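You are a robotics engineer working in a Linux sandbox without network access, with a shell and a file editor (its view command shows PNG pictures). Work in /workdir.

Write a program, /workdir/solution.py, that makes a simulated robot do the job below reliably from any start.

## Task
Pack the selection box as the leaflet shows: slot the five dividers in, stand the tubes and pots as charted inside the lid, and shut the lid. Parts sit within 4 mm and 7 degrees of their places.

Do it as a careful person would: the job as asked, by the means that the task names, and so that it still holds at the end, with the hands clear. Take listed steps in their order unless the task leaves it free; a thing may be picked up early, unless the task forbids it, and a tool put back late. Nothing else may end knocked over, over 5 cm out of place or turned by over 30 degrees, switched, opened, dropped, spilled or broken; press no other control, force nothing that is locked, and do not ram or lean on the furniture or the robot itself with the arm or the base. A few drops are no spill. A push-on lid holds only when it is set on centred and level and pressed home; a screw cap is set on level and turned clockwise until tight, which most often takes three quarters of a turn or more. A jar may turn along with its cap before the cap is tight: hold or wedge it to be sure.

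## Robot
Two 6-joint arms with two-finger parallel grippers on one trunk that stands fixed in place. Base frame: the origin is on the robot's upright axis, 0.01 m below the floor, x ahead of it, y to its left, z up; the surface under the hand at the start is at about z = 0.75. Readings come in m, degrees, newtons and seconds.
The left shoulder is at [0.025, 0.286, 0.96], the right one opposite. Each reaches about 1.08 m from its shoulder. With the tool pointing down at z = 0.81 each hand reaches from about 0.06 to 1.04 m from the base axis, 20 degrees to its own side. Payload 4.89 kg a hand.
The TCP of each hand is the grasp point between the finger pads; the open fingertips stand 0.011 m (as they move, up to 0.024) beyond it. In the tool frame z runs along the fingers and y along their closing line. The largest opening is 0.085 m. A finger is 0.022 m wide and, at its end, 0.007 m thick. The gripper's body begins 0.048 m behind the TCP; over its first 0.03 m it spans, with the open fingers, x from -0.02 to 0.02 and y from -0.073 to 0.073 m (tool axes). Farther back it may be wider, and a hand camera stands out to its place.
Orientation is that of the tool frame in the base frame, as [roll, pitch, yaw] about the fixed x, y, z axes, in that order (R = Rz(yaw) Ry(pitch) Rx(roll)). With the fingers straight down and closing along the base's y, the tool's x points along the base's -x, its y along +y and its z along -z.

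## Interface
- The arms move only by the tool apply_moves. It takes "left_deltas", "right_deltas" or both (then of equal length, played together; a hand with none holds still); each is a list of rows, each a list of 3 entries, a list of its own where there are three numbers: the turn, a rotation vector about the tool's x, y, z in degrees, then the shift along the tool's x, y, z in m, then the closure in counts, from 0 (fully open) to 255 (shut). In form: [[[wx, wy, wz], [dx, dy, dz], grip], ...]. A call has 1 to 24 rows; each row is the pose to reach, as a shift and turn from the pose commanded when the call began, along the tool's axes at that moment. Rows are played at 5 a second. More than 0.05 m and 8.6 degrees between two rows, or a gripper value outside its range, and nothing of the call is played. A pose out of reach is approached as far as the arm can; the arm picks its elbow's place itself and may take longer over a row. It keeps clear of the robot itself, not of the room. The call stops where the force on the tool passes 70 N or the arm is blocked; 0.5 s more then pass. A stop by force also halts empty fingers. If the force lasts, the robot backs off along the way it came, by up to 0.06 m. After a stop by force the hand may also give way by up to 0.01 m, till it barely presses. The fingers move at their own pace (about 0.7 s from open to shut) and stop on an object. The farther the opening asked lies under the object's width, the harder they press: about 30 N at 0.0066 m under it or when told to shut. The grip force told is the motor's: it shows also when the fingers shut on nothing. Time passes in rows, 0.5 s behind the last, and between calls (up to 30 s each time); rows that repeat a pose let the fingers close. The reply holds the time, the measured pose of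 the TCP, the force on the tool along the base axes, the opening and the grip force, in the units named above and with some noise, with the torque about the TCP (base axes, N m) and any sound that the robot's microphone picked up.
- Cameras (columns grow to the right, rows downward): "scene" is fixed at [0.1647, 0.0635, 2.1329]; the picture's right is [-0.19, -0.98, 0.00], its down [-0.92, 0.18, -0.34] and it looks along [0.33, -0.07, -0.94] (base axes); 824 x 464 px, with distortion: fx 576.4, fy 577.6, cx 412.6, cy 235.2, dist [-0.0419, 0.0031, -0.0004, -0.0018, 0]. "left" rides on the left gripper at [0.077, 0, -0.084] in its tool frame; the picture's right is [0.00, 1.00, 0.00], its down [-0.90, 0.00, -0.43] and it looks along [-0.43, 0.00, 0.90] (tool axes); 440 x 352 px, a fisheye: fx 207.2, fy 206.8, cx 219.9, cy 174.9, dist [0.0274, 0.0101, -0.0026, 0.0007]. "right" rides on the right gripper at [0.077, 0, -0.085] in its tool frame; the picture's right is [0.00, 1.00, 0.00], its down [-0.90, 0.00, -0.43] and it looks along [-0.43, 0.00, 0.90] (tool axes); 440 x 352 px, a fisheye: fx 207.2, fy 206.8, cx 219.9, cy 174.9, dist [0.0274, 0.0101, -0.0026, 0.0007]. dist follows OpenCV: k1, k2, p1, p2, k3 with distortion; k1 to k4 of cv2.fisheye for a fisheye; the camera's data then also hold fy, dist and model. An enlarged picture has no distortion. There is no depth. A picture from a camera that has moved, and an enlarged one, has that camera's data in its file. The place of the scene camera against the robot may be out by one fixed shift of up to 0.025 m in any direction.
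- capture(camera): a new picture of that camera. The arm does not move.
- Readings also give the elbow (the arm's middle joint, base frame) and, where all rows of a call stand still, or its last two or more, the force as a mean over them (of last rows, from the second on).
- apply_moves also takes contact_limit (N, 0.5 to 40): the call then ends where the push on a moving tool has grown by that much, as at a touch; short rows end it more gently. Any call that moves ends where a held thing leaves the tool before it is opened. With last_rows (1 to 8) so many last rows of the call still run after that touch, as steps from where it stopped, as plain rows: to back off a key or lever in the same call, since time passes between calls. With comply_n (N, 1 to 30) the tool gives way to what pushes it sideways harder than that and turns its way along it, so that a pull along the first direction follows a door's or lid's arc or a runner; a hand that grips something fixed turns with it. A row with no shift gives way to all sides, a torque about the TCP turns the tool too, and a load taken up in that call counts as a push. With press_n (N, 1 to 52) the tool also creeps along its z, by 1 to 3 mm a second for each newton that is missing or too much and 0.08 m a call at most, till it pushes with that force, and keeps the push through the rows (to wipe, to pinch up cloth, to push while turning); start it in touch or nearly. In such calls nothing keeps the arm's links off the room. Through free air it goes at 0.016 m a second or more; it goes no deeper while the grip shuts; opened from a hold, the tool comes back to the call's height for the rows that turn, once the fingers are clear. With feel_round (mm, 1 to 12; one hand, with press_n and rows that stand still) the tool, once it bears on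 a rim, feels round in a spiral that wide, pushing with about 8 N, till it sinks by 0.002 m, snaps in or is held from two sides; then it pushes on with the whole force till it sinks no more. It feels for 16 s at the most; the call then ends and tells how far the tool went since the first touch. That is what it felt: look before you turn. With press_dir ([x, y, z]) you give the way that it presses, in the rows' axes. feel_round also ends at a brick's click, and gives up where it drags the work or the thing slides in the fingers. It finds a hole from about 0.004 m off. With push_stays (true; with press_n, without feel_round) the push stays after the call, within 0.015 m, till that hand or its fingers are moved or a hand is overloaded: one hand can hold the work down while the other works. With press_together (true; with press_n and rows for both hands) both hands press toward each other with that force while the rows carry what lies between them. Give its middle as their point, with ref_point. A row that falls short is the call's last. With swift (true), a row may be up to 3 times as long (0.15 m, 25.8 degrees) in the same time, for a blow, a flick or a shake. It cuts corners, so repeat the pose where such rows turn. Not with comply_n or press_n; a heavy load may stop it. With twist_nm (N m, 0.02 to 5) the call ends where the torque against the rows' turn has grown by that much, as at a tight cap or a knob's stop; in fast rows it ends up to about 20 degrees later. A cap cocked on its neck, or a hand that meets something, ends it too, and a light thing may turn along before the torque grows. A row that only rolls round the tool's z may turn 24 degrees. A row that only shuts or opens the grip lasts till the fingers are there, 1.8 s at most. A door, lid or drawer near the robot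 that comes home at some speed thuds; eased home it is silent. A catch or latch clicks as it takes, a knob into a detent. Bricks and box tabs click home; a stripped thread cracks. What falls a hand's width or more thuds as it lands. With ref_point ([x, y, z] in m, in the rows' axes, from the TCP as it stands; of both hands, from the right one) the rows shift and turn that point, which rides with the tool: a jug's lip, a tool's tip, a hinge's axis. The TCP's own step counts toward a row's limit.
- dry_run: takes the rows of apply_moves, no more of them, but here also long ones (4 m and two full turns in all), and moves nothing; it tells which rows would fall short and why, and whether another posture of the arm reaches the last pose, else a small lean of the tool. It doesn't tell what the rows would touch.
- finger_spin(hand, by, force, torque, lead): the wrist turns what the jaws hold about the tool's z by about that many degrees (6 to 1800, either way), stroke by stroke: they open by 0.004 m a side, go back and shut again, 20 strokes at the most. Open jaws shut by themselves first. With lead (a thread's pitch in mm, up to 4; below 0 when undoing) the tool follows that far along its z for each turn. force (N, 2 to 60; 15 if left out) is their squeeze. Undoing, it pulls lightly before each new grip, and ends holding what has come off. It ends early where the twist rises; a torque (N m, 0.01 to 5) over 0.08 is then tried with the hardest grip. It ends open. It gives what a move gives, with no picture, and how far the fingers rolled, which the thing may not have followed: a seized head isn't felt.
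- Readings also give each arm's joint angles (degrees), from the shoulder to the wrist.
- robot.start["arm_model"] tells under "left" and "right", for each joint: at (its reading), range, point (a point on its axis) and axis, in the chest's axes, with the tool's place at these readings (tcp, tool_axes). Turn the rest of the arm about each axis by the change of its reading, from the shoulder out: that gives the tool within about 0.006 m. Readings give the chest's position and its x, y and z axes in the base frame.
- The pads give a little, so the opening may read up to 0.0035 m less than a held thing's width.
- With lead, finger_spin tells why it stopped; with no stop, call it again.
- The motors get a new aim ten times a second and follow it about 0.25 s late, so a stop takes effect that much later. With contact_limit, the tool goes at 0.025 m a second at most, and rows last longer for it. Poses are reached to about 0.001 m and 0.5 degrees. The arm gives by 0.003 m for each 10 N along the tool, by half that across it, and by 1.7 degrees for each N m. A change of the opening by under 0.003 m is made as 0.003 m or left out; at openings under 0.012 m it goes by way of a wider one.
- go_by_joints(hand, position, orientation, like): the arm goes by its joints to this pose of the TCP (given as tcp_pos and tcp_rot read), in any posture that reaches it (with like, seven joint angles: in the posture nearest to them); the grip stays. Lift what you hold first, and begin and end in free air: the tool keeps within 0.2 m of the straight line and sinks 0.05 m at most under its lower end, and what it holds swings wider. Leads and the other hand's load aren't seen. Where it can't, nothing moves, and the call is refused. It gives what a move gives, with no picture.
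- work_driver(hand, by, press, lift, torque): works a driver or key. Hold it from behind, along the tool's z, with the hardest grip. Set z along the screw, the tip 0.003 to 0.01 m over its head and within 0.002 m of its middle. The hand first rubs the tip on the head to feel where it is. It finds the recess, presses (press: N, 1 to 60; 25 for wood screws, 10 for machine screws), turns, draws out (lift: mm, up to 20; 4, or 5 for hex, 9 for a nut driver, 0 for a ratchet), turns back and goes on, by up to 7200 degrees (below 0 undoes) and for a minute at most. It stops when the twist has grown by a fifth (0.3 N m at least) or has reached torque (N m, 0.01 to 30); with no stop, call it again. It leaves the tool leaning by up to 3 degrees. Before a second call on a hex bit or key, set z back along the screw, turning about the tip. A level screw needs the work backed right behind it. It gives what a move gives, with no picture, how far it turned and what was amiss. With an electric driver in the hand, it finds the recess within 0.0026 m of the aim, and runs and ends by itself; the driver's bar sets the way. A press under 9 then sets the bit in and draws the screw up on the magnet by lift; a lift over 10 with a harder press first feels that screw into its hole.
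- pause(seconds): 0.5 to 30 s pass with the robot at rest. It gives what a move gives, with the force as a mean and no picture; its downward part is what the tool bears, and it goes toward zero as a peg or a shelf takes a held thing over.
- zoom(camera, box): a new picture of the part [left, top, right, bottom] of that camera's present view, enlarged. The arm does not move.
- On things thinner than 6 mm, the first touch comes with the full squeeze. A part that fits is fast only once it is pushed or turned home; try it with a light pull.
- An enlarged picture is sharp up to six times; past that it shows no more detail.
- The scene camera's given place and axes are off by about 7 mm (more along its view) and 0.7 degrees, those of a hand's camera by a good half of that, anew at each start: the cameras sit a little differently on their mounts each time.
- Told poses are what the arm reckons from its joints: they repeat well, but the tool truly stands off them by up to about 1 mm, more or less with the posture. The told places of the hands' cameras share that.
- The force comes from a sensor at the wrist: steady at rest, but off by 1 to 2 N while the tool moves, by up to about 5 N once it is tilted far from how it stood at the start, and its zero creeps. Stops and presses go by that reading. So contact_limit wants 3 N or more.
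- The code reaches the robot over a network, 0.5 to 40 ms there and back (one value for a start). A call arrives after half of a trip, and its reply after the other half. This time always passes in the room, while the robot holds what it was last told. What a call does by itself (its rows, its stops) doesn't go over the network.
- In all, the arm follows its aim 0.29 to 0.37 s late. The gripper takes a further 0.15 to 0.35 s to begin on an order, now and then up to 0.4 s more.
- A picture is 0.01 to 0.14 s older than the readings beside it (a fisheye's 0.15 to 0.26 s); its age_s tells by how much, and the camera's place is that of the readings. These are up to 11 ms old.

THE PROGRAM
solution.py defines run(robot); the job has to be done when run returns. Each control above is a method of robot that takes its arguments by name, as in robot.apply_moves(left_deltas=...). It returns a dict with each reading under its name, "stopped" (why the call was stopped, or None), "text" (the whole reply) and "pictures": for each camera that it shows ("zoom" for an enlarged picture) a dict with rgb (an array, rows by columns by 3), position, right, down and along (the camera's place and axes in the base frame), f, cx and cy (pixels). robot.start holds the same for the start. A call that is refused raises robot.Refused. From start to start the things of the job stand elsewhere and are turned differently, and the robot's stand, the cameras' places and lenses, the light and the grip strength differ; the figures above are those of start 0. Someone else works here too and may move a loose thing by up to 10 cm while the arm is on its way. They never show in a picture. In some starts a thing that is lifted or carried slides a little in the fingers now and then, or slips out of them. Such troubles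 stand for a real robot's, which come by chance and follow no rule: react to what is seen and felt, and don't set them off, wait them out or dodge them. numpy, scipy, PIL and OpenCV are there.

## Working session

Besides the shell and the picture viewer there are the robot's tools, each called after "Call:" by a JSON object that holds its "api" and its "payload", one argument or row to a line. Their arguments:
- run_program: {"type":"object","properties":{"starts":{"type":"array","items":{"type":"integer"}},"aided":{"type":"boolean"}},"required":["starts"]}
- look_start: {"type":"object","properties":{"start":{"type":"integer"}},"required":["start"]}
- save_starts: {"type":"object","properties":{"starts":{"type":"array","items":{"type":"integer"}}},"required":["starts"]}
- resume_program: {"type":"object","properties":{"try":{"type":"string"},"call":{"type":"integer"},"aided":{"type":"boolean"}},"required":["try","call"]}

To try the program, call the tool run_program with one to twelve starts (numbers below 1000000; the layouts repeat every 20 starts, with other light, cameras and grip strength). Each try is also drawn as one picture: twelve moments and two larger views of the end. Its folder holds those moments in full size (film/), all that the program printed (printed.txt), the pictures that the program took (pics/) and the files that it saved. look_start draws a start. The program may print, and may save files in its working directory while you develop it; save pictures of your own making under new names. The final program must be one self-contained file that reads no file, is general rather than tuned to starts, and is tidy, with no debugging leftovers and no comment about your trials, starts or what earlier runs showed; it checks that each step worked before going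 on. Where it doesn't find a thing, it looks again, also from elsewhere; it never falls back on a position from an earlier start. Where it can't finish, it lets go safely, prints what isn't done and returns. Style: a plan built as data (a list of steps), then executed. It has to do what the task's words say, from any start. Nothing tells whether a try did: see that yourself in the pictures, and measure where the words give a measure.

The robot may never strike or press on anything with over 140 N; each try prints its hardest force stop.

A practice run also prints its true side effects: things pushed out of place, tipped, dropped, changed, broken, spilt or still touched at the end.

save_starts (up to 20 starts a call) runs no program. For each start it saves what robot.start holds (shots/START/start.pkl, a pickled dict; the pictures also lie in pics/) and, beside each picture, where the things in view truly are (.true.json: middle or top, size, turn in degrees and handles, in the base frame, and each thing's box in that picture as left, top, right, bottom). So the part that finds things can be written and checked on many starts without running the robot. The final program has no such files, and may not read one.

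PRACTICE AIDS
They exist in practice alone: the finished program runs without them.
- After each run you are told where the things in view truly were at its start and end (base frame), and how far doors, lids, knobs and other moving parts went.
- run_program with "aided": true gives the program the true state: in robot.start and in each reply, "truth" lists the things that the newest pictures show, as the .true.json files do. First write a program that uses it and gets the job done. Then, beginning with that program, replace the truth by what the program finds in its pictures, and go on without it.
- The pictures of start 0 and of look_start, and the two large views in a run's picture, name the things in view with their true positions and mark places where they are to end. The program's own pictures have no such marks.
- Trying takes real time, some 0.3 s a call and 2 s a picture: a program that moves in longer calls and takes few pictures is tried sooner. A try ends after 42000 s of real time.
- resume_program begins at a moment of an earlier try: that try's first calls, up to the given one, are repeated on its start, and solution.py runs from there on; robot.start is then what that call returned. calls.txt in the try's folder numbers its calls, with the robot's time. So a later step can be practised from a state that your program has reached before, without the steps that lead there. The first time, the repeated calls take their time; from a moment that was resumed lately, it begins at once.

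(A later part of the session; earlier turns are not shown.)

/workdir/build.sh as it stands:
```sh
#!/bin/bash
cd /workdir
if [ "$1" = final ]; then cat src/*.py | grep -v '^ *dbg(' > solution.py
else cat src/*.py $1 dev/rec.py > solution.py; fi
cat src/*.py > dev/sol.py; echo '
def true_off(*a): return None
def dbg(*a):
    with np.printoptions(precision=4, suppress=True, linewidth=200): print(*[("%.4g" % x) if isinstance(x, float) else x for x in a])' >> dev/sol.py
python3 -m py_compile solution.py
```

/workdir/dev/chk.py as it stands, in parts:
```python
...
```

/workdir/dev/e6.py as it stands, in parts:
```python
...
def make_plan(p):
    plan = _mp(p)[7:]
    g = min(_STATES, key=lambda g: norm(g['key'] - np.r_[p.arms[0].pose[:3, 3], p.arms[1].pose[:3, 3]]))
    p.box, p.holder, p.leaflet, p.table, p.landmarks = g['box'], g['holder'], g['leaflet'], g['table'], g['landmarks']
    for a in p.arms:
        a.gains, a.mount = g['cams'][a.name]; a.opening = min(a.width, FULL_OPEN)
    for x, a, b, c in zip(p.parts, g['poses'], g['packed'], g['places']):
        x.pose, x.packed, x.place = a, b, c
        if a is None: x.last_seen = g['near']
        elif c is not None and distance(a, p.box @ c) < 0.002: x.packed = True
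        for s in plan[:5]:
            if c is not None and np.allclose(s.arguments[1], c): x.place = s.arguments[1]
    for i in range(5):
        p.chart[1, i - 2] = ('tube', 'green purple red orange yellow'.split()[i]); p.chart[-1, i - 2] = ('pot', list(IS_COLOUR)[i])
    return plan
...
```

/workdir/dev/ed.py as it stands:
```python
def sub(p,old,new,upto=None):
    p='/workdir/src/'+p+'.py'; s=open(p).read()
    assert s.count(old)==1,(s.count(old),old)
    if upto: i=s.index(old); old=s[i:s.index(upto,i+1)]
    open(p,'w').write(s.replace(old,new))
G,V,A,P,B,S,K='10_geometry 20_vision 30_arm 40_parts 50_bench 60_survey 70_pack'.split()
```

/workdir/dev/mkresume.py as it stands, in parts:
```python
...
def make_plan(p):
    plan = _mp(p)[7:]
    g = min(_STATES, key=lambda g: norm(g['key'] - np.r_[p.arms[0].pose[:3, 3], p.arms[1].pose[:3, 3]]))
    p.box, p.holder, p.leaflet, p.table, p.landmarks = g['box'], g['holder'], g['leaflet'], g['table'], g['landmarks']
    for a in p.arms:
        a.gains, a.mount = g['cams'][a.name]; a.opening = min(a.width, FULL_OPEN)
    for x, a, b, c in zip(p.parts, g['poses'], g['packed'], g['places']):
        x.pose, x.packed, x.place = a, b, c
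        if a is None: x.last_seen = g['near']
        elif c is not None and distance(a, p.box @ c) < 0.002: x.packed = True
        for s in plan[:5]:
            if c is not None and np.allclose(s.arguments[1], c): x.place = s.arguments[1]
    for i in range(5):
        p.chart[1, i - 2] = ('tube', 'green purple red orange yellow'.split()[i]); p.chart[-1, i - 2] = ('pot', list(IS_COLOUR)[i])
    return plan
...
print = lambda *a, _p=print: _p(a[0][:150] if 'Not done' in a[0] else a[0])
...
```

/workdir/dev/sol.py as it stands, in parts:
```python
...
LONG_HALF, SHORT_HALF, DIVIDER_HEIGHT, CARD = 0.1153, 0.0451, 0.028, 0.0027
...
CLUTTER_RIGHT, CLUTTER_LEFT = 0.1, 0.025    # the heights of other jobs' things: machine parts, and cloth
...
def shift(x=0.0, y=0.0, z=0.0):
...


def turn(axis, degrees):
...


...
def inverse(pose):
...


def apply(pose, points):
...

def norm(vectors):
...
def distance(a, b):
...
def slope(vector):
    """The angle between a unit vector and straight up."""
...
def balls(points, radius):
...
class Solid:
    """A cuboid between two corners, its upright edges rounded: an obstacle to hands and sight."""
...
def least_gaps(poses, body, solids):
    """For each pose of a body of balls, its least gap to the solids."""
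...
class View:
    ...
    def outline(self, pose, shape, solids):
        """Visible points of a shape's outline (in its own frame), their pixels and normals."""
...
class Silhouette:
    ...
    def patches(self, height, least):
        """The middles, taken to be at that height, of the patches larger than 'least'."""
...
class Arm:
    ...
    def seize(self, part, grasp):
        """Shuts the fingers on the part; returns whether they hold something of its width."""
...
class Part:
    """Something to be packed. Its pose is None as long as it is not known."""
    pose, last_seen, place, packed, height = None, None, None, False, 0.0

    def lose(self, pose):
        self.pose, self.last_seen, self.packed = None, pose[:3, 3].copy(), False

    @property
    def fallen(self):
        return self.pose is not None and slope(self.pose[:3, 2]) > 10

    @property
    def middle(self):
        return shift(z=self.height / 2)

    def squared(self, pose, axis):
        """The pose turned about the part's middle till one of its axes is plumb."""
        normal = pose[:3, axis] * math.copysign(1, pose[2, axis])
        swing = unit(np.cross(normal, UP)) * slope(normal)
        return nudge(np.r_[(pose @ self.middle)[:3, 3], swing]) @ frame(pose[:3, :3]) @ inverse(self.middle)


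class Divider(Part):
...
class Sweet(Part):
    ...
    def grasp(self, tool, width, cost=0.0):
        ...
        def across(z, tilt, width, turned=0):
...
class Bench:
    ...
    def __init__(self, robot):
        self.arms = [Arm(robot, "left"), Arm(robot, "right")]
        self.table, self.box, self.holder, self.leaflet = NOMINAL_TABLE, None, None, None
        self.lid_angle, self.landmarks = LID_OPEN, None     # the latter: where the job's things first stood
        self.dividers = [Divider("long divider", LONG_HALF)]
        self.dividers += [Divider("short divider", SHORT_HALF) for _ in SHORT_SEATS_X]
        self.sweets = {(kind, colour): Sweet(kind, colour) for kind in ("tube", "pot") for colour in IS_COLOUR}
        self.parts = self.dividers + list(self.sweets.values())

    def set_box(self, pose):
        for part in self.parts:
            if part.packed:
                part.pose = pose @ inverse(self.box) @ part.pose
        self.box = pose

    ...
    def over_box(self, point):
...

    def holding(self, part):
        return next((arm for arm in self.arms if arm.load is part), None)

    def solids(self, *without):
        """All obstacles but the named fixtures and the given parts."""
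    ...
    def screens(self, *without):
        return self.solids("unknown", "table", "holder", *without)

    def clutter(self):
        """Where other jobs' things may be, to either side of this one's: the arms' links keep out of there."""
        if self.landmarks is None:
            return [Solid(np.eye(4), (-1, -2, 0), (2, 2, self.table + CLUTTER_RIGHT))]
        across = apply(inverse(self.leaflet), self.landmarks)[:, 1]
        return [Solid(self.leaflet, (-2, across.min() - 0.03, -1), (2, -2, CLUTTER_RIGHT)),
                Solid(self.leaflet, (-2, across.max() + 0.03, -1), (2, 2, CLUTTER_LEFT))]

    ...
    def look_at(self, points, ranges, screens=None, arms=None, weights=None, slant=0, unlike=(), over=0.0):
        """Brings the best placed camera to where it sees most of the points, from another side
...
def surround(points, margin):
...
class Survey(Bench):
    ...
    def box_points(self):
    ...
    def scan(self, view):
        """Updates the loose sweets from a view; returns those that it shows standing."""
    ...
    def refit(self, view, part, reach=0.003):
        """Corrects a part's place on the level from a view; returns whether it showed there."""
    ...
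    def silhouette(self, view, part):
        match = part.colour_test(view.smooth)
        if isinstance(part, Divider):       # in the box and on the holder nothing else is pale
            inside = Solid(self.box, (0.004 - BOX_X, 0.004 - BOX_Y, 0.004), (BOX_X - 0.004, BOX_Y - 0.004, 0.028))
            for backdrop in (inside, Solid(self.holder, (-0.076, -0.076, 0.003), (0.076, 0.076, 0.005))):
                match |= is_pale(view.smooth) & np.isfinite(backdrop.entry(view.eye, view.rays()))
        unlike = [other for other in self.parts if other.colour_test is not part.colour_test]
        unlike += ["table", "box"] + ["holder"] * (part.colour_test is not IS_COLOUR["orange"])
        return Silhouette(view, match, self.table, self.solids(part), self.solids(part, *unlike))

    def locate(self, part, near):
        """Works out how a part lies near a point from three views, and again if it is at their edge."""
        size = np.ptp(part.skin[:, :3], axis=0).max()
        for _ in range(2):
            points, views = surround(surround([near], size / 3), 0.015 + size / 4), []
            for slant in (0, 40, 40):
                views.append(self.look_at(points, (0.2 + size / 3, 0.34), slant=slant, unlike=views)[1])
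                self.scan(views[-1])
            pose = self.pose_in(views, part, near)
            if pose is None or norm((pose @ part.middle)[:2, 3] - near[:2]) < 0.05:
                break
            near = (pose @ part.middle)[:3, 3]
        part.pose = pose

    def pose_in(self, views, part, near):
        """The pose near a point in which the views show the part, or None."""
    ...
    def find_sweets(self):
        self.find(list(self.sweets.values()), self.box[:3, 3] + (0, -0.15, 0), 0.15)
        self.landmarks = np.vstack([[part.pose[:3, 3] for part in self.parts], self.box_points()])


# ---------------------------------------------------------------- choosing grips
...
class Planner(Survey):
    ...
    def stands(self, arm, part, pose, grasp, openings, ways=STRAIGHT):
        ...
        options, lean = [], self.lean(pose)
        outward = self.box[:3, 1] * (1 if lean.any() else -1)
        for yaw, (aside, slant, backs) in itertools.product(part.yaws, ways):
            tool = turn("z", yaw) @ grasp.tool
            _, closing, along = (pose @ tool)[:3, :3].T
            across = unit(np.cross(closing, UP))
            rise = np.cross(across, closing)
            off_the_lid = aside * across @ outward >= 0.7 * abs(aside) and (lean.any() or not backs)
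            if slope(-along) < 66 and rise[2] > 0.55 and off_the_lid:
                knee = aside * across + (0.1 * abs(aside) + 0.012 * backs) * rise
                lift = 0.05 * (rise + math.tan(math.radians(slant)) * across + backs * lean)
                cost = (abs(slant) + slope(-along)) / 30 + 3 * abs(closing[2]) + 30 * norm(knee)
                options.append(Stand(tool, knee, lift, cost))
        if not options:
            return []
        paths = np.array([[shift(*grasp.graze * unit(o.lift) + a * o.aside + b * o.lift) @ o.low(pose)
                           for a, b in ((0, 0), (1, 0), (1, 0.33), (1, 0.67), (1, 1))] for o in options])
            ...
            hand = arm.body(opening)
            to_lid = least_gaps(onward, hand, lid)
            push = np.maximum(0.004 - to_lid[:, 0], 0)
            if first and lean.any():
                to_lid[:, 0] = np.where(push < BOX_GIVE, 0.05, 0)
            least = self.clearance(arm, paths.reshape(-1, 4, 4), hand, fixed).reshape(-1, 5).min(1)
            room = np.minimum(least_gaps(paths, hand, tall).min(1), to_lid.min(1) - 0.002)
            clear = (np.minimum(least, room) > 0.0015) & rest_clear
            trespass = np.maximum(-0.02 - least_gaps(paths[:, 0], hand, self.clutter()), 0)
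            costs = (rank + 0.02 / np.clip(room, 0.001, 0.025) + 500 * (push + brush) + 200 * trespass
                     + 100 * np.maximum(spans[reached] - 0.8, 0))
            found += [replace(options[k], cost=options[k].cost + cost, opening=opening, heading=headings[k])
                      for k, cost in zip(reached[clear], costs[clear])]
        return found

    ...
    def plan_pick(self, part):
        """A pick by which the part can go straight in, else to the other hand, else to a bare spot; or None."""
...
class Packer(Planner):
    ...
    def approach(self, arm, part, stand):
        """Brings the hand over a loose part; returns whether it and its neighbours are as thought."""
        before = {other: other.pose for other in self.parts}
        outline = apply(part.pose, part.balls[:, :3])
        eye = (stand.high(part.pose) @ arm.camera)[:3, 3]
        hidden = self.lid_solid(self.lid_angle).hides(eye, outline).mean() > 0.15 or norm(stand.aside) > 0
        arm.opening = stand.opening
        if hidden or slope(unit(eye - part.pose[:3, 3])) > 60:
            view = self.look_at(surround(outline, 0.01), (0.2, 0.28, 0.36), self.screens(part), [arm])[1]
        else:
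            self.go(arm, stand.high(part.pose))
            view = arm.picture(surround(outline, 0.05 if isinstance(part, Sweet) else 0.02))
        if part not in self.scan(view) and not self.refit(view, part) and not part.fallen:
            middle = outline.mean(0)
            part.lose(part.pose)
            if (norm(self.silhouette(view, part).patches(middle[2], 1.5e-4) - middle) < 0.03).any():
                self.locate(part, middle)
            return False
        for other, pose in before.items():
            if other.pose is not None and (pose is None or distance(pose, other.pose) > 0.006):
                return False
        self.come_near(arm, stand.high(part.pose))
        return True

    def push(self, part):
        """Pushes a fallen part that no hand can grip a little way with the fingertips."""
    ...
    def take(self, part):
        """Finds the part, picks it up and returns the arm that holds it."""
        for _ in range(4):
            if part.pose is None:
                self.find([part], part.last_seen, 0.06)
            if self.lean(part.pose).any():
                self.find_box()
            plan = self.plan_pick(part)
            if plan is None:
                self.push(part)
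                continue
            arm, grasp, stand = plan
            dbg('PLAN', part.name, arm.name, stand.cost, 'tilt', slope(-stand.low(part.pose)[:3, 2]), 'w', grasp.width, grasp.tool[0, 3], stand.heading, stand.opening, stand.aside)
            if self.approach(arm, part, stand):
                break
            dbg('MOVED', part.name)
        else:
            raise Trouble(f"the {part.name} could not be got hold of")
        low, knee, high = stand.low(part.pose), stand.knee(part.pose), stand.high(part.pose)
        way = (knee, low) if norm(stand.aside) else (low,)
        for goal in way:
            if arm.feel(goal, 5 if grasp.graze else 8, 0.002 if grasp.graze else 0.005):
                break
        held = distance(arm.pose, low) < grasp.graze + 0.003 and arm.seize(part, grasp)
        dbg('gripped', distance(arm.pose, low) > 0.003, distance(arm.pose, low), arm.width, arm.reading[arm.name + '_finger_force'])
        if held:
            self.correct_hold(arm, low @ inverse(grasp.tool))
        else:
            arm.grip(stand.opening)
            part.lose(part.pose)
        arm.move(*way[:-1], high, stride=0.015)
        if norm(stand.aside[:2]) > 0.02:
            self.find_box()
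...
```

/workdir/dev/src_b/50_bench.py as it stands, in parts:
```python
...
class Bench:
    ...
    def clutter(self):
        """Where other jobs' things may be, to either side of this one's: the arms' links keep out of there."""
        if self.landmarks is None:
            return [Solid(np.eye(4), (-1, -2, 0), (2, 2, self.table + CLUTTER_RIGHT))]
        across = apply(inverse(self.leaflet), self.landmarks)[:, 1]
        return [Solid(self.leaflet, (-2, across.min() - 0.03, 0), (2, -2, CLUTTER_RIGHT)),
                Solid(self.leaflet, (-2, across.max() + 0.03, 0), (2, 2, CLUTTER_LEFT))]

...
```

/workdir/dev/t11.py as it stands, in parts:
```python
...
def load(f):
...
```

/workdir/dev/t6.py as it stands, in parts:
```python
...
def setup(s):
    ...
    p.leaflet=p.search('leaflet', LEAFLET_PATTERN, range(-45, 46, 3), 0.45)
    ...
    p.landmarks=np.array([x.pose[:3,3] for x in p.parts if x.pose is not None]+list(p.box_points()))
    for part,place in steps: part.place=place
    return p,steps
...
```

View /workdir/runs/039_start160/film.png

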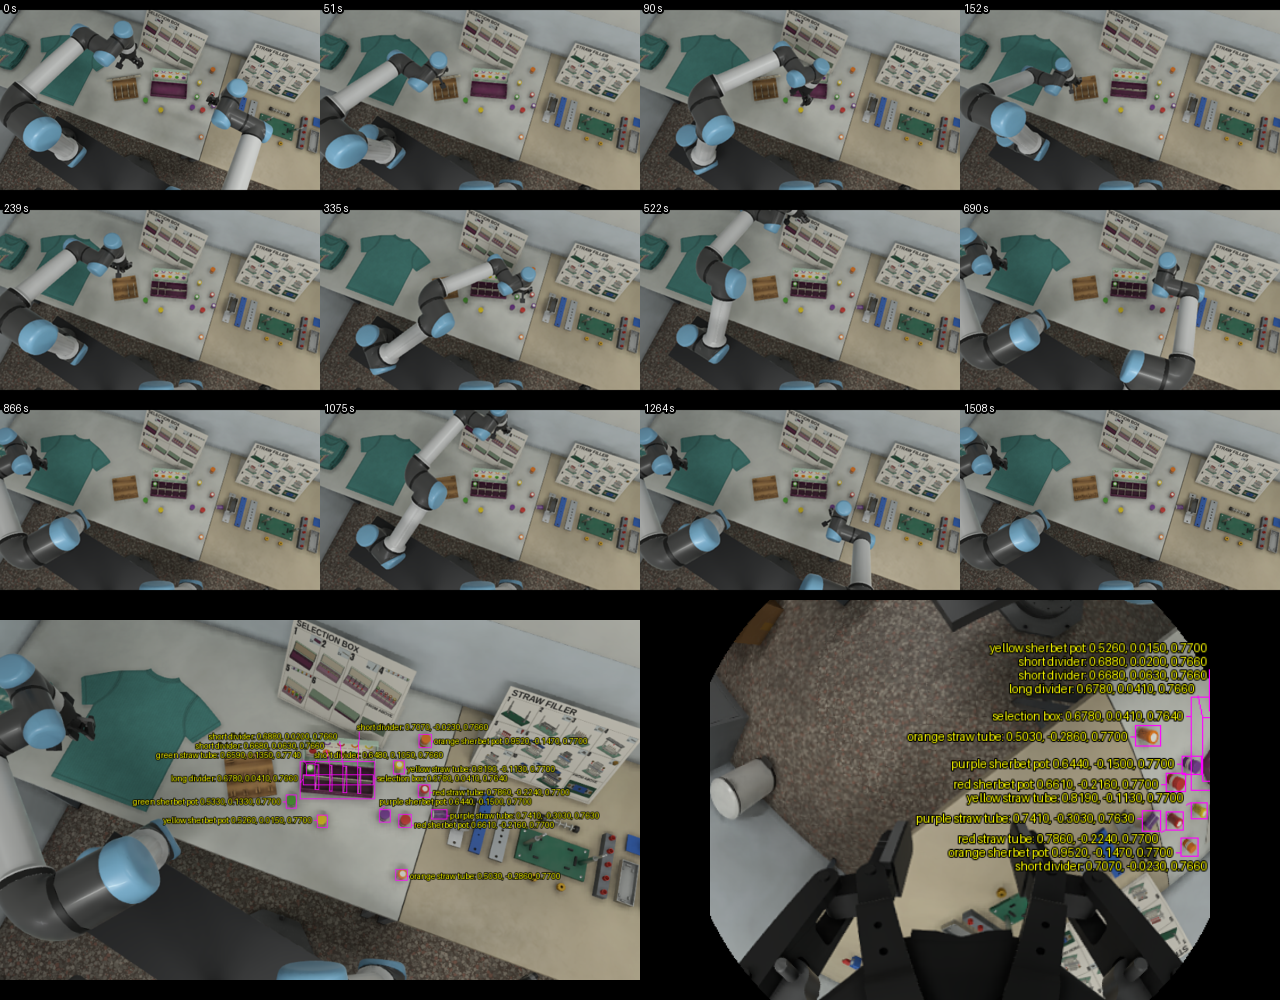

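```bash
cd /workdir && cat > dev/t14.py <<'E'
import sys; sys.path[:0]=['dev','.']
from t11 import *
rows=[]
for f in sys.argv[1:]:
    p,V,part,D=load(f); o=[]
    for v in V:
        s=p.silhouette(v,part); im=np.clip(v.rgb,0,255).astype(np.uint8); m=im.copy(); m[s.mask>0]=(0,255,0)
        o+=[cv2.resize(x,(213,213),interpolation=cv2.INTER_AREA) for x in (im,m)]
    rows.append(np.hstack(o))
cv2.imwrite('/tmp/m.png',np.vstack(rows)[...,::-1])
E
python3 dev/t14.py runs/039_start160/locate{242,300,547}.pkl; sed -n 1,24p src/20_vision.py; sed -n 211,251p src/20_vision.py; python3 - <<'E'
import pickle,numpy as np
L=pickle.load(open('runs/039_start160/rec.pkl','rb'))
for i in range(548,554):
    n,k,r=L[i]; a='right'
    if a+'_tcp_pos' in r: print(i,n,r[a+'_tcp_pos'],r[a+'_tcp_rot'],r[a+'_ft_force'],r[a+'_torque'],r[a+'_joint angles'])
E
```

```text
# ---------------------------------------------------------------- vision

def tint(hue, spread, least, most=1.0):
    """A test for colours near a hue whose saturation lies between two bounds."""
    def test(rgb):
        h, s, v = np.moveaxis(cv2.cvtColor(rgb.astype(np.float32), cv2.COLOR_RGB2HSV), -1, 0)
        return (abs(wrap(h - hue)) <= spread) & (s >= least) & (s <= most) & (v > 18)
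    return test


def is_pale(rgb):
    return tint(0, 180, 0.0, 0.3)(rgb) & (rgb[..., 1] > 45)


is_plum = tint(323, 24, 0.2)
is_wood = tint(31, 13, 0.34, 0.8)
is_card = tint(43, 20, 0.06, 0.34)
is_mint = tint(135, 35, 0.08, 0.4)
IS_COLOUR = {"red": tint(0, 12, 0.36), "orange": tint(24, 12, 0.45), "yellow": tint(50, 12, 0.45),
             "green": tint(112, 22, 0.33), "purple": tint(274, 22, 0.3)}


class Silhouette:
    """Where a view matches a part's colour, but for the known solids that may look alike."""

    def __init__(self, view, match, table, solids, alike):
        self.view, rays = view, view.rays()
        self.range = np.min([solid.entry(view.eye, rays) for solid in solids], 0)
        known = np.isfinite(np.min([solid.entry(view.eye, rays) for solid in alike], 0))
        self.scale = view.focal[0] / (view.eye[2] - table)
        hand = np.zeros(known.shape, np.uint8)
        for *centre, radius in view.screen[apply(inverse(view.pose), view.screen[:, :3])[:, 2] > 0.03]:
            size = 1.3 * radius * view.focal[0] / norm(centre - view.eye)
            cv2.circle(hand, view.project(centre).astype(int).tolist(), int(size), 1, -1)
        match = match.astype(np.uint8)
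        strange = match * (1 - cv2.dilate(known.astype(np.uint8), self.disc(0.002)))
        solidly = cv2.morphologyEx(strange, cv2.MORPH_CLOSE, self.disc(0.008))
        too_big = cv2.dilate(cv2.erode(solidly, self.disc(0.05)), self.disc(0.07))
        self.mask = strange * (1 - too_big)
        self.votes = (self.mask - (1.0 - match) * (1 - hand)).astype(np.float32)

    def disc(self, width):
        return cv2.getStructuringElement(cv2.MORPH_ELLIPSE, (int(width * self.scale) | 1,) * 2)

    def patches(self, height, least):
        """The middles, taken to be at that height, of the patches larger than 'least'."""
        merged = cv2.morphologyEx(cv2.medianBlur(self.mask, 3), cv2.MORPH_CLOSE, self.disc(0.014))
        _, _, sizes, middles = cv2.connectedComponentsWithStats(merged)
        columns, rows = middles[1:][sizes[1:, cv2.CC_STAT_AREA] > least * self.scale ** 2].astype(int).T
        rays = self.view.rays()[rows, columns]
        return self.view.eye + rays * (height - self.view.eye[2]) / rays[:, 2:]

    def support(self, poses, skin, blur):
        """For each pose of a skin, the area that it shows on the colour less that off it."""
        turned = np.swapaxes(poses[:, :3, :3], 1, 2)
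        points = skin[:, :3] @ turned + poses[:, None, :3, 3]
        facing = np.maximum((skin[:, 3:] @ turned * unit(self.view.eye - points)).sum(-1), 0)
        uv = self.view.project(points)
        shown = norm(points - self.view.eye) < self.view.at(uv, np.minimum(self.range, 9)) + 0.006
        votes = self.view.at(uv, cv2.GaussianBlur(self.votes, (0, 0), blur * self.scale))
        return (facing * shown * votes).sum(1)


548 apply_moves [0.7643, -0.3113, 0.8271] [-162.6, -29.4, 110.1] [-0.1, 0.0, -2.1] [0.1, 0.09, 0.05] [-7.6, 54.1, 0.0, 55.3, 79.3, 74.0, 53.4]
549 pause [0.7644, -0.3114, 0.8275] [-162.6, -29.4, 110.1] [-0.6, 0.0, -1.6] [0.07, 0.01, 0.03] [-7.6, 54.1, 0.0, 55.3, 79.3, 74.0, 53.4]
551 apply_moves [0.7592, -0.3148, 0.8044] [-162.2, -28.9, 108.7] [0.0, -0.5, 0.5] [0.05, 0.04, 0.05] [-7.9, 54.5, 0.0, 58.2, 82.7, 74.1, 54.5]
552 apply_moves [0.7592, -0.3147, 0.8046] [-162.4, -29.1, 108.8] [-0.4, -0.8, -0.6] [0.11, 0.04, 0.01] [-7.9, 54.4, 0.0, 58.3, 82.8, 73.9, 54.3]
553 apply_moves [0.7643, -0.3112, 0.8272] [-163.0, -29.2, 108.6] [-0.8, -0.5, -1.6] [0.16, -0.02, -0.02] [-7.8, 53.5, 0.0, 56.7, 80.8, 73.3, 54.7]
```

View /tmp/m.png

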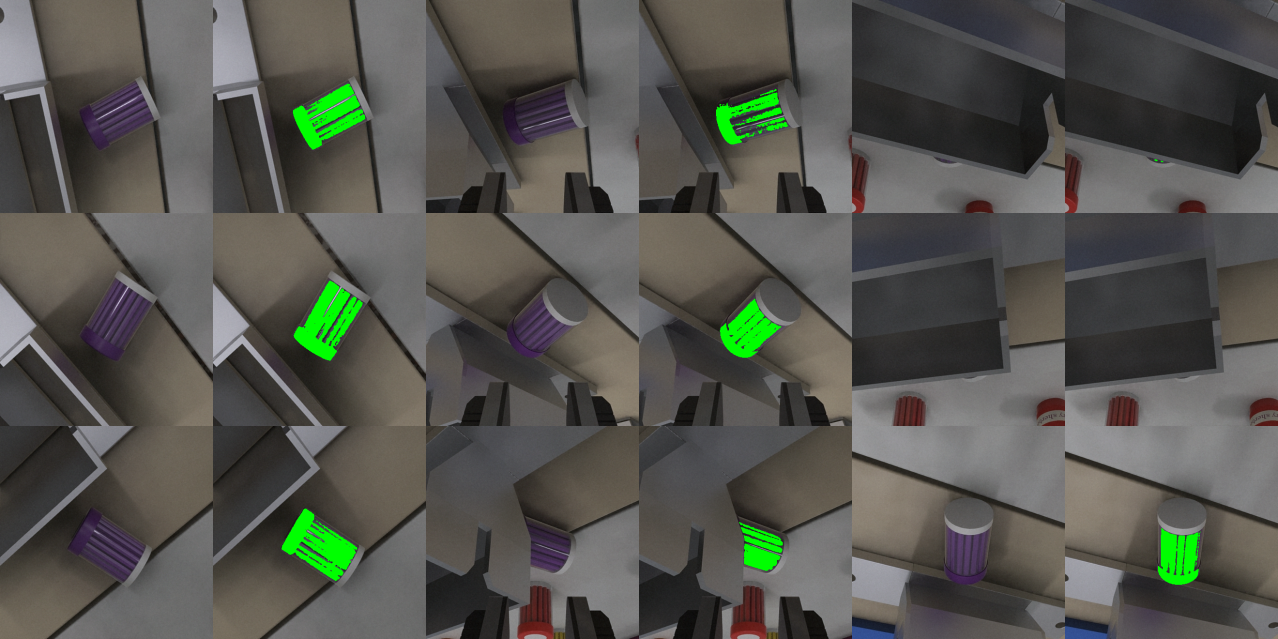

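```bash
cd /workdir && python3 - <<'E'
import sys,pickle,glob; sys.path[:0]=['dev','.']
from sol import *
for d in sorted(glob.glob('runs/039_*')+glob.glob('runs/031_*')):
    L=pickle.load(open(d+'/rec.pkl','rb')); S=pickle.load(open(d+'/snap.pkl','rb')); g=S[max(S)]
    T={t['name']:t for n,k,r in L for t in r.get('truth') or [] if 'centre' in t and not any(w in t['name'] for w in('tube','pot','divider','selection','shirt'))}
    inv=inverse(g['leaflet']); e=apply(inv,g['landmarks'])[:,1].min()
    near=sorted(T.values(),key=lambda t:-apply(inv,t['centre'])[1])[:2]
    print(d[-3:],'sweets to %.3f'%e,[(t['name'],apply(inv,t['centre'])[:2].round(3).tolist(),round(t['foot_top_z'][1]-g['table'],3)) for t in near if 'foot_top_z' in t])
E
grep -n "\[20[0-5]\]" runs/039_start176/log.txt | cut -c1-140 | tail -8;  grep -n "cand purple tube" runs/039_start176/log.txt | tail -3
```

```text
140 sweets to -0.468 []
141 sweets to -0.366 [('powder hopper', [-0.18, -0.486], np.float64(0.076))]
142 sweets to -0.354 []
143 sweets to -0.344 []
145 sweets to -0.370 []
147 sweets to -0.360 []
149 sweets to -0.492 []
152 sweets to -0.334 [('powder hopper', [-0.204, -0.481], np.float64(0.075))]
153 sweets to -0.316 []
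157 sweets to -0.280 [('leaflet', [0.101, 0.0], np.float64(0.265)), ('powder hopper', [-0.185, -0.42], np.float64(0.075))]
158 sweets to -0.425 [('leaflet', [0.099, -0.004], np.float64(0.265)), ('powder hopper', [-0.164, -0.573], np.float64(0.075))]
159 sweets to -0.346 [('leaflet', [0.082, -0.004], np.float64(0.265)), ('powder hopper', [-0.177, -0.499], np.float64(0.075))]
160 sweets to -0.484 []
163 sweets to -0.349 []
164 sweets to -0.476 []
166 sweets to -0.388 []
168 sweets to -0.335 []
173 sweets to -0.315 []
174 sweets to -0.382 []
175 sweets to -0.338 []
176 sweets to -0.370 []
178 sweets to -0.422 [('leaflet', [0.096, 0.001], np.float64(0.266)), ('powder hopper', [-0.167, -0.569], np.float64(0.075))]
156:[201]   cand purple pot [ 0.8196 -0.1377  0.7302] 0.5294 45
157:[201]   cand purple tube [ 0.8209 -0.0769  0.7302] 1 241
158:[203] gripped False 0.0007064 0.0211 0
159:[205] FAIL fill cell 2 of the back row the fingers missed the purple tube
157:[201]   cand purple tube [ 0.8209 -0.0769  0.7302] 1 241
165:[208]   cand purple tube [ 0.7311 -0.1063  0.7302] 0.9655 224
167:[211]   cand purple tube [ 0.7314 -0.106   0.7302] 0.9959 244
```

```bash
cd /workdir && python3 - <<'E'
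import sys; sys.path.insert(0,'dev')
from ed import *
sub(K,'''            trespass = np.maximum(-0.02 - least_gaps(paths[:, 0], hand, self.clutter()), 0)
''','')
sub(K,' + 200 * trespass','')
sub(B,'''(-2, across.min() - 0.03, -1)''','''(-2, across.min() - 0.03, 0)''')
sub(B,'''(-2, across.max() + 0.03, -1)''','''(-2, across.max() + 0.03, 0)''')
sub(B,'''        self.dividers = [Divider("long divider", LONG_HALF)]
''','''        self.border = np.inf        # how far along the leaflet the next job's tall things may begin
        self.dividers = [Divider("long divider", LONG_HALF)]
''')
sub(B,'''    def holding(self, part):''','''    def claim(self, points):
        """Takes it that the next job's tall things stand to the right of the points."""
        self.border = min(self.border, apply(inverse(self.leaflet), points)[:, 1].min())

    def holding(self, part):''')
sub(B,'''        for part in self.parts:
            if part.pose is not None and not self.holding(part):''','''        if np.isfinite(self.border):
            found["next job"] = [Solid(self.leaflet, (-2, self.border, 0), (2, -2, CLUTTER_RIGHT - 0.02))]
        for part in self.parts:
            if part.pose is not None and not self.holding(part):''')
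sub(B,'''self.solids("unknown", "table", "holder", *without)''','''self.solids("unknown", "next job", "table", "holder", *without)''')
sub(S,'''        unlike += ["table", "box"] + ''','''        unlike += ["table", "box", "next job"] + ''')
sub(S,'''self.table, self.solids(part), self.solids(part, *unlike))''','''self.table, self.solids(part, "next job"), self.solids(part, *unlike))''')
sub(S,'''for part in self.parts], self.box_points()])
''','''for part in self.parts], self.box_points()])
        self.claim(surround(self.landmarks, 0.08))
''')
sub(S,'''            points, views = surround(surround([near], size / 3), 0.015 + size / 4), []''','''            points, views, telling = surround(surround([near], size / 3), 0.015 + size / 4), [], []
            while len(telling) < 3 and len(views) < 3 + len(telling):
                _, view = self.look_at(points, (0.2 + size / 3, 0.34), self.solids("table", "holder"),
                                       slant=40 if views else 0, unlike=views)
                views.append(view)
                self.scan(view)
                if len(self.silhouette(view, part).patches(near[2], 5e-5)):     # else something may hide it
                    telling.append(view)
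            pose = self.pose_in(telling if len(telling) > 2 else views, part, near)
''',upto='            if pose is None or norm(')
sub(P,'''    pose, last_seen, place, packed, height = None, None, None, False, 0.0
''','''    pose, last_seen, place, packed, height = None, None, None, False, 0.0
    blocked = ()        # pairs of its pose and a tool's pose that something unknown kept the hand from
''')
sub(P,'''    def squared(self''','''    def barred(self, pose, tool):
        """Whether a hand that came in much this way to the part at this pose has been blocked."""
        return any(distance(at, pose) < 0.006 and abs((low * (pose @ tool))[:3, :3].sum(0)).min() > 0.9
                   for at, low in self.blocked)

    def squared(self''')
sub(K,'''rise[2] > 0.55 and off_the_lid:''','''rise[2] > 0.55 and off_the_lid and not part.barred(pose, tool):''')
sub(K,'''            plan = self.plan_pick(part)
            if plan is None:
                self.push(part)
                continue
''','''            self.claim(surround(apply(part.pose, part.balls[:, :3]), 0.008))
            plan = self.plan_pick(part)
            if plan is None and part.blocked:
                part.blocked = ()
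                plan = self.plan_pick(part)
            if plan is None:
                self.push(part)
                continue
''')
sub(K,'''        held = distance(arm.pose, low) < grasp.graze + 0.003 and arm.seize(part, grasp)
''','''        arrived = distance(arm.pose, low) < grasp.graze + 0.003
        if not arrived:
            part.blocked += ((part.pose, low),)
        held = arrived and arm.seize(part, grasp)
''')
E
./build.sh; grep -n "self.solids(" src/*.py | cut -c1-170
sed -i "s/    for part,place in steps: part.place=place/    p.claim(surround(p.landmarks,0.08))\n    for part,place in steps: part.place=place/" dev/t6.py
sed -i "s/    for a in p.arms:\$/    p.claim(surround(p.landmarks, 0.08))\n    for a in p.arms:/" dev/mkresume.py
cat > dev/t15.py <<'E'
import sys,time; sys.path[:0]=['dev','.']
from t6 import *
rng=np.random.default_rng(int(sys.argv[1]))
for s in map(int,sys.argv[1:]):
    o=[]
    for yaw in list(range(0,360,40))+[None]:
        p,steps=setup(s)
        for part,place in steps[:6]: part.pose=p.box@place; part.packed=True
        part=steps[7][0]; at=p.leaflet@shift(-0.18,p.border-0.01); at[2,3]=p.table
        part.pose=at if yaw is None else at@turn('z',yaw+rng.uniform(0,40))@shift(z=part.radius)@turn('y',-90)@inverse(part.middle)
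        p.claim(surround(apply(part.pose,part.balls[:,:3]),0.008)); t=time.time(); plan=p.plan_pick(part)
        o.append('--' if plan is None else '%s%d:%.0f'%(plan[0].name[0],slope(-plan[2].low(part.pose)[:3,2]),plan[2].cost))
    print(s,' '.join(o),flush=True)
E
(python3 dev/t15.py 0 3 8 > /tmp/a.txt 2>&1 & python3 dev/t15.py 10 13 18 > /tmp/b.txt 2>&1; wait); cat /tmp/a.txt /tmp/b.txt
```

```text
src/50_bench.py:79:        return self.solids("unknown", "next job", "table", "holder", *without)
src/50_bench.py:138:        solids, start = self.solids() + [self.other(arm).obstacle()], arm.aim
src/50_bench.py:192:        clear = self.clearance(arm, poses, body, self.solids()) > 0.04
src/60_survey.py:210:        return Silhouette(view, match, self.table, self.solids(part, "next job"), self.solids(part, *unlike))
src/60_survey.py:218:                _, view = self.look_at(points, (0.2 + size / 3, 0.34), self.solids("table", "holder"),
src/70_pack.py:70:        fixed, tall = self.solids(part, "lid"), self.solids(part, "lid", "table", "box", "holder", *self.dividers)
src/70_pack.py:104:        room = np.min([solid.gap(spots + z * UP) for solid in self.solids("table", part) for z in (0.01, 0.1)], 0)
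src/70_pack.py:114:        spots, solids = list(self.free_spots(part, near)), self.solids("table", part)
src/70_pack.py:153:                costs[(self.clearance(arm, at, body, self.solids()) < 0.025) | (spans > 0.8)] = np.inf
src/70_pack.py:205:        points, others = apply(part.pose, part.balls[:, :3]), self.solids(part, "table")
src/70_pack.py:528:        room = self.clearance(arm, way, body, self.solids("lid", "box", *self.parts)).min()
0 l60:5 r30:2 r9:1 r9:2 r45:3 r44:3 r44:2 r37:3 r44:4 r8:3
3 r17:5 r9:1 r9:1 r45:5 r45:4 r37:3 r37:2 r37:3 r44:4 r7:3
8 r29:4 r9:2 r9:1 r9:2 r30:3 r37:4 r44:2 r37:2 r14:2 r7:3
10 r33:4 r30:2 r9:1 r17:3 r14:3 r45:5 r44:2 r44:3 r60:4 r15:3
13 r17:5 r9:1 r9:1 r33:4 r45:3 r44:3 r37:2 r37:2 r29:3 r24:3
18 r29:3 r9:1 r9:1 r30:7 r30:3 l33:3 r37:2 r30:3 r33:7 r15:3
```

```bash
cd /workdir && (python3 dev/t6.py 0 1 2 3 4 5 6 7 8 9 > /tmp/a.txt & python3 dev/t6.py 10 11 12 13 14 15 16 17 18 19 > /tmp/b.txt; wait); cat /tmp/a.txt /tmp/b.txt | grep -e "--\|RELAY\|NUDGE"; cat /tmp/a.txt /tmp/b.txt | wc -l; python3 dev/mkresume.py 039_start160:233 && sed -i "s/if a is None: x.last_seen = g\['near'\]/if a is None: x.last_seen = np.array([0.72,-0.26,0.8])/" dev/e6.py && ./build.sh dev/e6.py
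```

```text
7 l0:1+2 l0:1+2 l0:1+2 l0:1+2 l0:1+2 r0:1+2 l24:2+4 r0:1+4 r0:1+4 r24:2+4 r0:1+1 l0:6+3NUDGE r24:3+4 l0:1+3 r0:1+3 29s
13 r7:1+2 l55:3RELAY r22:2+2 r0:1+2 r7:1+1 r0:1+1 r8:1+4 r8:1+4 r8:1+4 r8:1+4 r0:1+1 r16:3+3 r8:1+2 r0:1+3 r0:1+3 21s
14 l0:1+2 l7:1+1 l0:1+2 l22:2+2 l22:5+2NUDGE l0:1+1 r8:1+4 r8:1+4 r8:1+4 r8:1+4 r0:1+1 r0:1+3 r0:1+3 r0:1+3 r0:1+3 18s
18 l0:1+2 l0:1+2 l0:1+2 l0:1+2 l0:1+2 l0:1+1 ? l8:1+2 l39:13RELAY l8:1+4 l0:1+1 l0:1+1 l0:1+3 l0:1+3 r0:1+3 19s
20
```

Call:
{"api": "resume_program", "payload": {
  "try": "039_start160",
  "call": 230,
  "aided": true
}}

```text
start 160: the program ran to its end; ended at 1058 s after 365 calls; force stops 0; side effects: none; picture: runs/040_start160/film.png
truly, at the start (base frame, m): selection box middle [0.678, 0.041, 0.764], turned -65.0 degrees; long divider middle [0.593, 0.343, 0.77], turned -50.0 degrees; short divider middle [0.483, 0.331, 0.77], turned 40.0 degrees; short divider middle [0.509, 0.3, 0.77], turned 40.0 degrees; short divider middle [0.535, 0.268, 0.77], turned 40.0 degrees; short divider middle [0.562, 0.237, 0.77], turned 40.0 degrees; green straw tube middle [0.721, -0.143, 0.77], turned -11.0 degrees; purple straw tube middle [0.723, -0.264, 0.77], turned 171.0 degrees; red straw tube middle [0.786, -0.224, 0.77], turned 132.0 degrees; orange straw tube middle [0.503, -0.286, 0.77], turned -143.0 degrees; yellow straw tube middle [0.819, -0.113, 0.77], turned -83.0 degrees; red sherbet pot middle [0.661, -0.216, 0.77], turned -73.0 degrees; orange sherbet pot middle [0.952, -0.147, 0.77], turned -155.0 degrees; yellow sherbet pot middle [0.526, 0.015, 0.77], turned -107.0 degrees; green sherbet pot middle [0.533, 0.133, 0.77], turned -134.0 degrees; purple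 sherbet pot middle [0.644, -0.15, 0.77], turned 120.0 degrees
truly, at the end (base frame, m): selection box middle [0.678, 0.041, 0.764], turned -65.0 degrees; long divider middle [0.678, 0.041, 0.766], turned -65.0 degrees; short divider middle [0.648, 0.105, 0.766], turned 25.0 degrees; short divider middle [0.668, 0.063, 0.766], turned 25.0 degrees; short divider middle [0.688, 0.02, 0.766], turned 25.0 degrees; short divider middle [0.707, -0.023, 0.766], turned 25.0 degrees; green straw tube middle [0.659, 0.135, 0.774], turned -17.0 degrees; yellow straw tube middle [0.738, -0.033, 0.774], turned -88.0 degrees; yellow sherbet pot middle [0.657, 0.031, 0.774], turned -112.0 degrees; green sherbet pot middle [0.676, -0.011, 0.774], turned -138.0 degrees; teal t-shirt middle [0.49, 0.754, 0.751], its own corners (two of the hem, then the upper outer ends) [[0.266, 0.529, 0.75], [0.202, 0.888, 0.751], [0.567, 1.046, 0.751], [0.663, 0.506, 0.751]], the middle of its top edge [0.71, 0.793, 0.75], 100% lying open
fill cell 2 of the back row: the fingers missed the purple tube
fill cell 2 of the back row: the purple tube slipped out of the fingers
fill cell 2 of the back row: the fingers missed the purple tube
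fill cell 2 of the back row: the fingers missed the purple tube
fill cell 2 of the back row: the fingers missed the purple tube
fill cell 2 of the back row: the purple tube slipped out of the fingers
The box is packed and shut.
```

```bash
cd /workdir && python3 dev/chk.py runs/040_start160; grep -v "cand\|fit_box" runs/040_start160/log.txt | awk '/PLACED purple tube/{print; exit} {print}' | sed 's/ fill cell 2 of the back row//; s/ by as much.*//; s/; the commanded pose is now th//' | cut -c1-130
```

```text
040_start160 max err 1.2 yellow straw tube max tilt 0
[6] patch purple tube [ 0.7391 -0.3076]
[15] LOCATE purple tube 476.3 89.07 TRUE [-0.  -0.3  1.9] tilt 89
[15] confirm 0.5977 104
[15] PLAN purple tube right 11.29 tilt 32.37 w 0.029 -0.01659 -62.75 0.055 [0. 0. 0.]
[18] refit purple tube [ 0.2134 -0.3285] 0.7966 47 TRUE [-0.2  0.   1.6] tilt 89
[19]    ! apply_moves stopped in row 8 (right hand): the force on the tool changed
[19] gripped True 0.02543 0.0555 0.1
[21] FAIL the fingers missed the purple tube
[24] patch purple tube [ 0.741  -0.3074]
[33] LOCATE purple tube 350.5 90.36 TRUE [ 0.4 -0.2  1.6] tilt 89
[33] confirm 0.5989 106
[33] PLAN purple tube right 0.9283 tilt 0.3572 w 0.029 -0.01915 -63.37 0.055 [0. 0. 0.]
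[36] refit purple tube [ 0.1598 -0.0185] 0.7627 45 TRUE [-0.2  0.2  1.5] tilt 89
[39] gripped False 0.0007234 0.0291 21.2
[40]    ! apply_moves stopped in row 6 (right hand): the held thing left the toole {}
[40] FAIL the purple tube slipped out of the fingers
[43] patch purple tube [ 0.7527 -0.3192]
[52] LOCATE purple tube 457.7 90.69 TRUE [0.7 0.4 1.2] tilt 89
[52] confirm 0.6648 119
[52] PLAN purple tube right 2.174 tilt 0.6913 w 0.029 -0.01915 -60.48 0.055 [ 0. -0.  0.]
[55] refit purple tube [-0.0424  0.4099] 0.7018 40 TRUE [-0.3 -0.3  1.6] tilt 89
[56]    ! apply_moves stopped in row 9 (right hand): the force on the tool changed
[56] gripped True 0.02244 0.0552 1.4
[58] FAIL the fingers missed the purple tube
[61] patch purple tube [ 0.7519 -0.3172]
[70] LOCATE purple tube 473.3 90.52 TRUE [ 1.1 -0.1  1.1] tilt 89
[70] confirm 0.5611 101
[70] PLAN purple tube right 2.72 tilt 30 w 0.044 -2.126e-18 26.18 0.07 [0. 0. 0.]
[74] refit purple tube [-0.3641  1.4083] 0.1695 10 TRUE [-0.3 -0.6  2.6] tilt 89
[75]    ! apply_moves stopped in row 9 (right hand): the force on the tool changed
[75] gripped True 0.02077 0.0701 0.5
[77] FAIL the fingers missed the purple tube
[80] patch purple tube [ 0.7474 -0.3155]
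[94] LOCATE purple tube 654.7 90.57 TRUE [ 1.  -0.1  1.5] tilt 89
[94] confirm 0.5876 104
[94] PLAN purple tube right 2.52 tilt 29.43 w 0.028 0.01666 122.4 0.054 [-0.  0.  0.]
[98] refit purple tube [ 0.4914 -0.2308] 0.6897 40 TRUE [-0.3 -0.3  1. ] tilt 89
[101] gripped False 0.000276 0.0276 20.8
[102] ASIDE purple tube [ 0.52   -0.148   0.7631] 90 29.97
[105] in_hand purple tube [0.4585 0.295  0.719 ] 0.9551 0.931 54 was [-0.5 -0.2  1.3] tilt 89 TRUE [-1.4 -0.5  0.6] tilt 89
[108]    ! apply_moves stopped in row 15 (right hand): the force on the tool changed
[108] seat [ 0.3    -0.017   1.0019] 0.0276
[113] patch purple tube [ 0.5197 -0.1733]
[122] LOCATE purple tube 599.4 87.74 TRUE [ 0.8 -1.3  0.8] tilt 89
[122] confirm 0.7194 141
[122] PLAN purple tube right 1.725 tilt 27.74 w 0.029 -0.01659 -91.79 0.055 [ 0. -0.  0.]
[125] refit purple tube [0. 0.] 0 0 TRUE [ -1.4 -87.1  51. ] tilt 89
[127] gripped False 0.000431 0.0208 0.1
[129] FAIL the fingers missed the purple tube
[132] patch purple tube [ 0.6013 -0.2192]
[141] LOCATE purple tube 761.3 89.82 TRUE [-1.3 -0.7 -0.1] tilt 89
[141] confirm 0.6667 128
[141] PLAN purple tube right 4.949 tilt 33.06 w 0.029 0.01659 -94.66 0.041 [-0.  0.  0.]
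[144] refit purple tube [0.8481 0.6795] 0.9832 234 TRUE [ 0.1  0.9 -0.8] tilt 89
[147] gripped False 0.0003819 0.0288 21
[148] ASIDE purple tube [ 0.5    -0.09    0.7486] 0 59.98
[149]    ! apply_moves stopped in row 10 (right hand): the held thing left the tool {}
[149] FAIL the purple tube slipped out of the fingers
[152] patch purple tube [ 0.5452 -0.1965]
[161] LOCATE purple tube 651.4 90.87 TRUE [ 0.7 -0.7  0.7] tilt 89
[161] confirm 0.5738 105
[161] PLAN purple tube right 2.17 tilt 37.87 w 0.029 -0.0153 -83.05 0.055 [0. 0. 0.]
[164] refit purple tube [0.1662 0.2617] 0.9492 56 TRUE [-0.3 -0.6  1. ] tilt 89
[167] gripped False 0.000518 0.0288 21.6
[168] ASIDE purple tube [ 0.5    -0.09    0.7486] 0 53.07
[171] in_hand purple tube [ 1.958   0.0169 -0.3087] 2.481 0.6757 25 was [ 1.1 -0.1 -0. ] tilt 2 TRUE [ 0.1 -0.1  0.3] tilt 2
[174]    ! apply_moves stopped in row 15 (right hand): the force on the tool changed
[174] seat [ 0.2866  0.1218 -0.2524] 0.0288
[176] PLAN purple tube right 0.8 tilt 0 w 0.029 -2.836e-18 -5.329e-14 0.055 [0. 0. 0.]
[182] gripped False 0.0007382 0.0288 21.6
[188] in_hand purple tube [-0.0581  0.1109 -0.3611] 0.1038 1 208 was [ 1.4 -0.6 -0.7] tilt 0 TRUE [ 1.4 -0.7 -0.3] tilt 0
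[191]    ! apply_moves stopped in row 15 (right hand): the force on the tool changed
[191] seat [ 0.4542 -0.0127 -0.3603] 0.0288
[195] refit purple tube [0.3857 0.1508] 0.9798 243 TRUE [ 0.8  1.8 -0.6] tilt 0
[195] PLACED purple tube [ 0.8  2.2 -0.6] tilt 0 True
```

```bash
cd /workdir && python3 - <<'E'
import sys; sys.path.insert(0,'dev')
from ed import *
sub(S,'surround(self.landmarks, 0.08)','surround(self.landmarks, 0.065)')
sub(K,'''        if part not in self.scan(view) and not self.refit(view, part) and not part.fallen:''','''        if part not in self.scan(view) and not self.refit(view, part):
            middle = outline.mean(0)
            glimpsed = (norm(self.silhouette(view, part).patches(middle[2], 1.5e-4) - middle) < 0.03).any()
            hard_to_see = isinstance(part, Divider) or self.over_box(middle) or part.pose[2, 2] < -0.5
            if not (part.fallen and (glimpsed or hard_to_see)):
                part.lose(part.pose)
                if glimpsed:
                    self.locate(part, middle)
                return False
''',upto='        for other, pose in before.items():')
E
sed -i 's/landmarks,0.08/landmarks,0.065/; s/landmarks, 0.08/landmarks, 0.065/' dev/t6.py dev/mkresume.py; ./build.sh; (python3 dev/t6.py 0 1 2 3 4 5 6 7 8 9 > /tmp/a.txt & python3 dev/t6.py 10 11 12 13 14 15 16 17 18 19 > /tmp/b.txt; wait); cat /tmp/a.txt /tmp/b.txt | grep -e "--\|RELAY\|NUDGE" | cut -c1-170; cat /tmp/a.txt /tmp/b.txt | wc -l
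```

```text
7 l0:1+2 l0:1+2 l0:1+2 l0:1+2 l0:1+2 r0:1+2 l24:2+4 r0:1+4 r0:1+4 r24:2+4 r0:1+1 l0:6+3NUDGE r24:3+4 l0:1+3 r0:1+3 24s
13 r7:1+2 l55:3RELAY r22:2+2 r0:1+2 r7:1+1 r0:1+1 r8:1+4 r8:1+4 r8:1+4 r8:1+4 r0:1+1 r16:3+3 r8:1+2 r0:1+3 r0:1+3 20s
14 l0:1+2 l7:1+1 l0:1+2 l22:2+2 l22:5+2NUDGE l0:1+1 r8:1+4 r8:1+4 r8:1+4 r8:1+4 r0:1+1 r0:1+3 r0:1+3 r0:1+3 r0:1+3 16s
18 l0:1+2 l0:1+2 l0:1+2 l0:1+2 l0:1+2 l0:1+1 ? l8:1+2 l39:13RELAY l8:1+4 l0:1+1 l0:1+1 l0:1+3 l0:1+3 r0:1+3 15s
20
```

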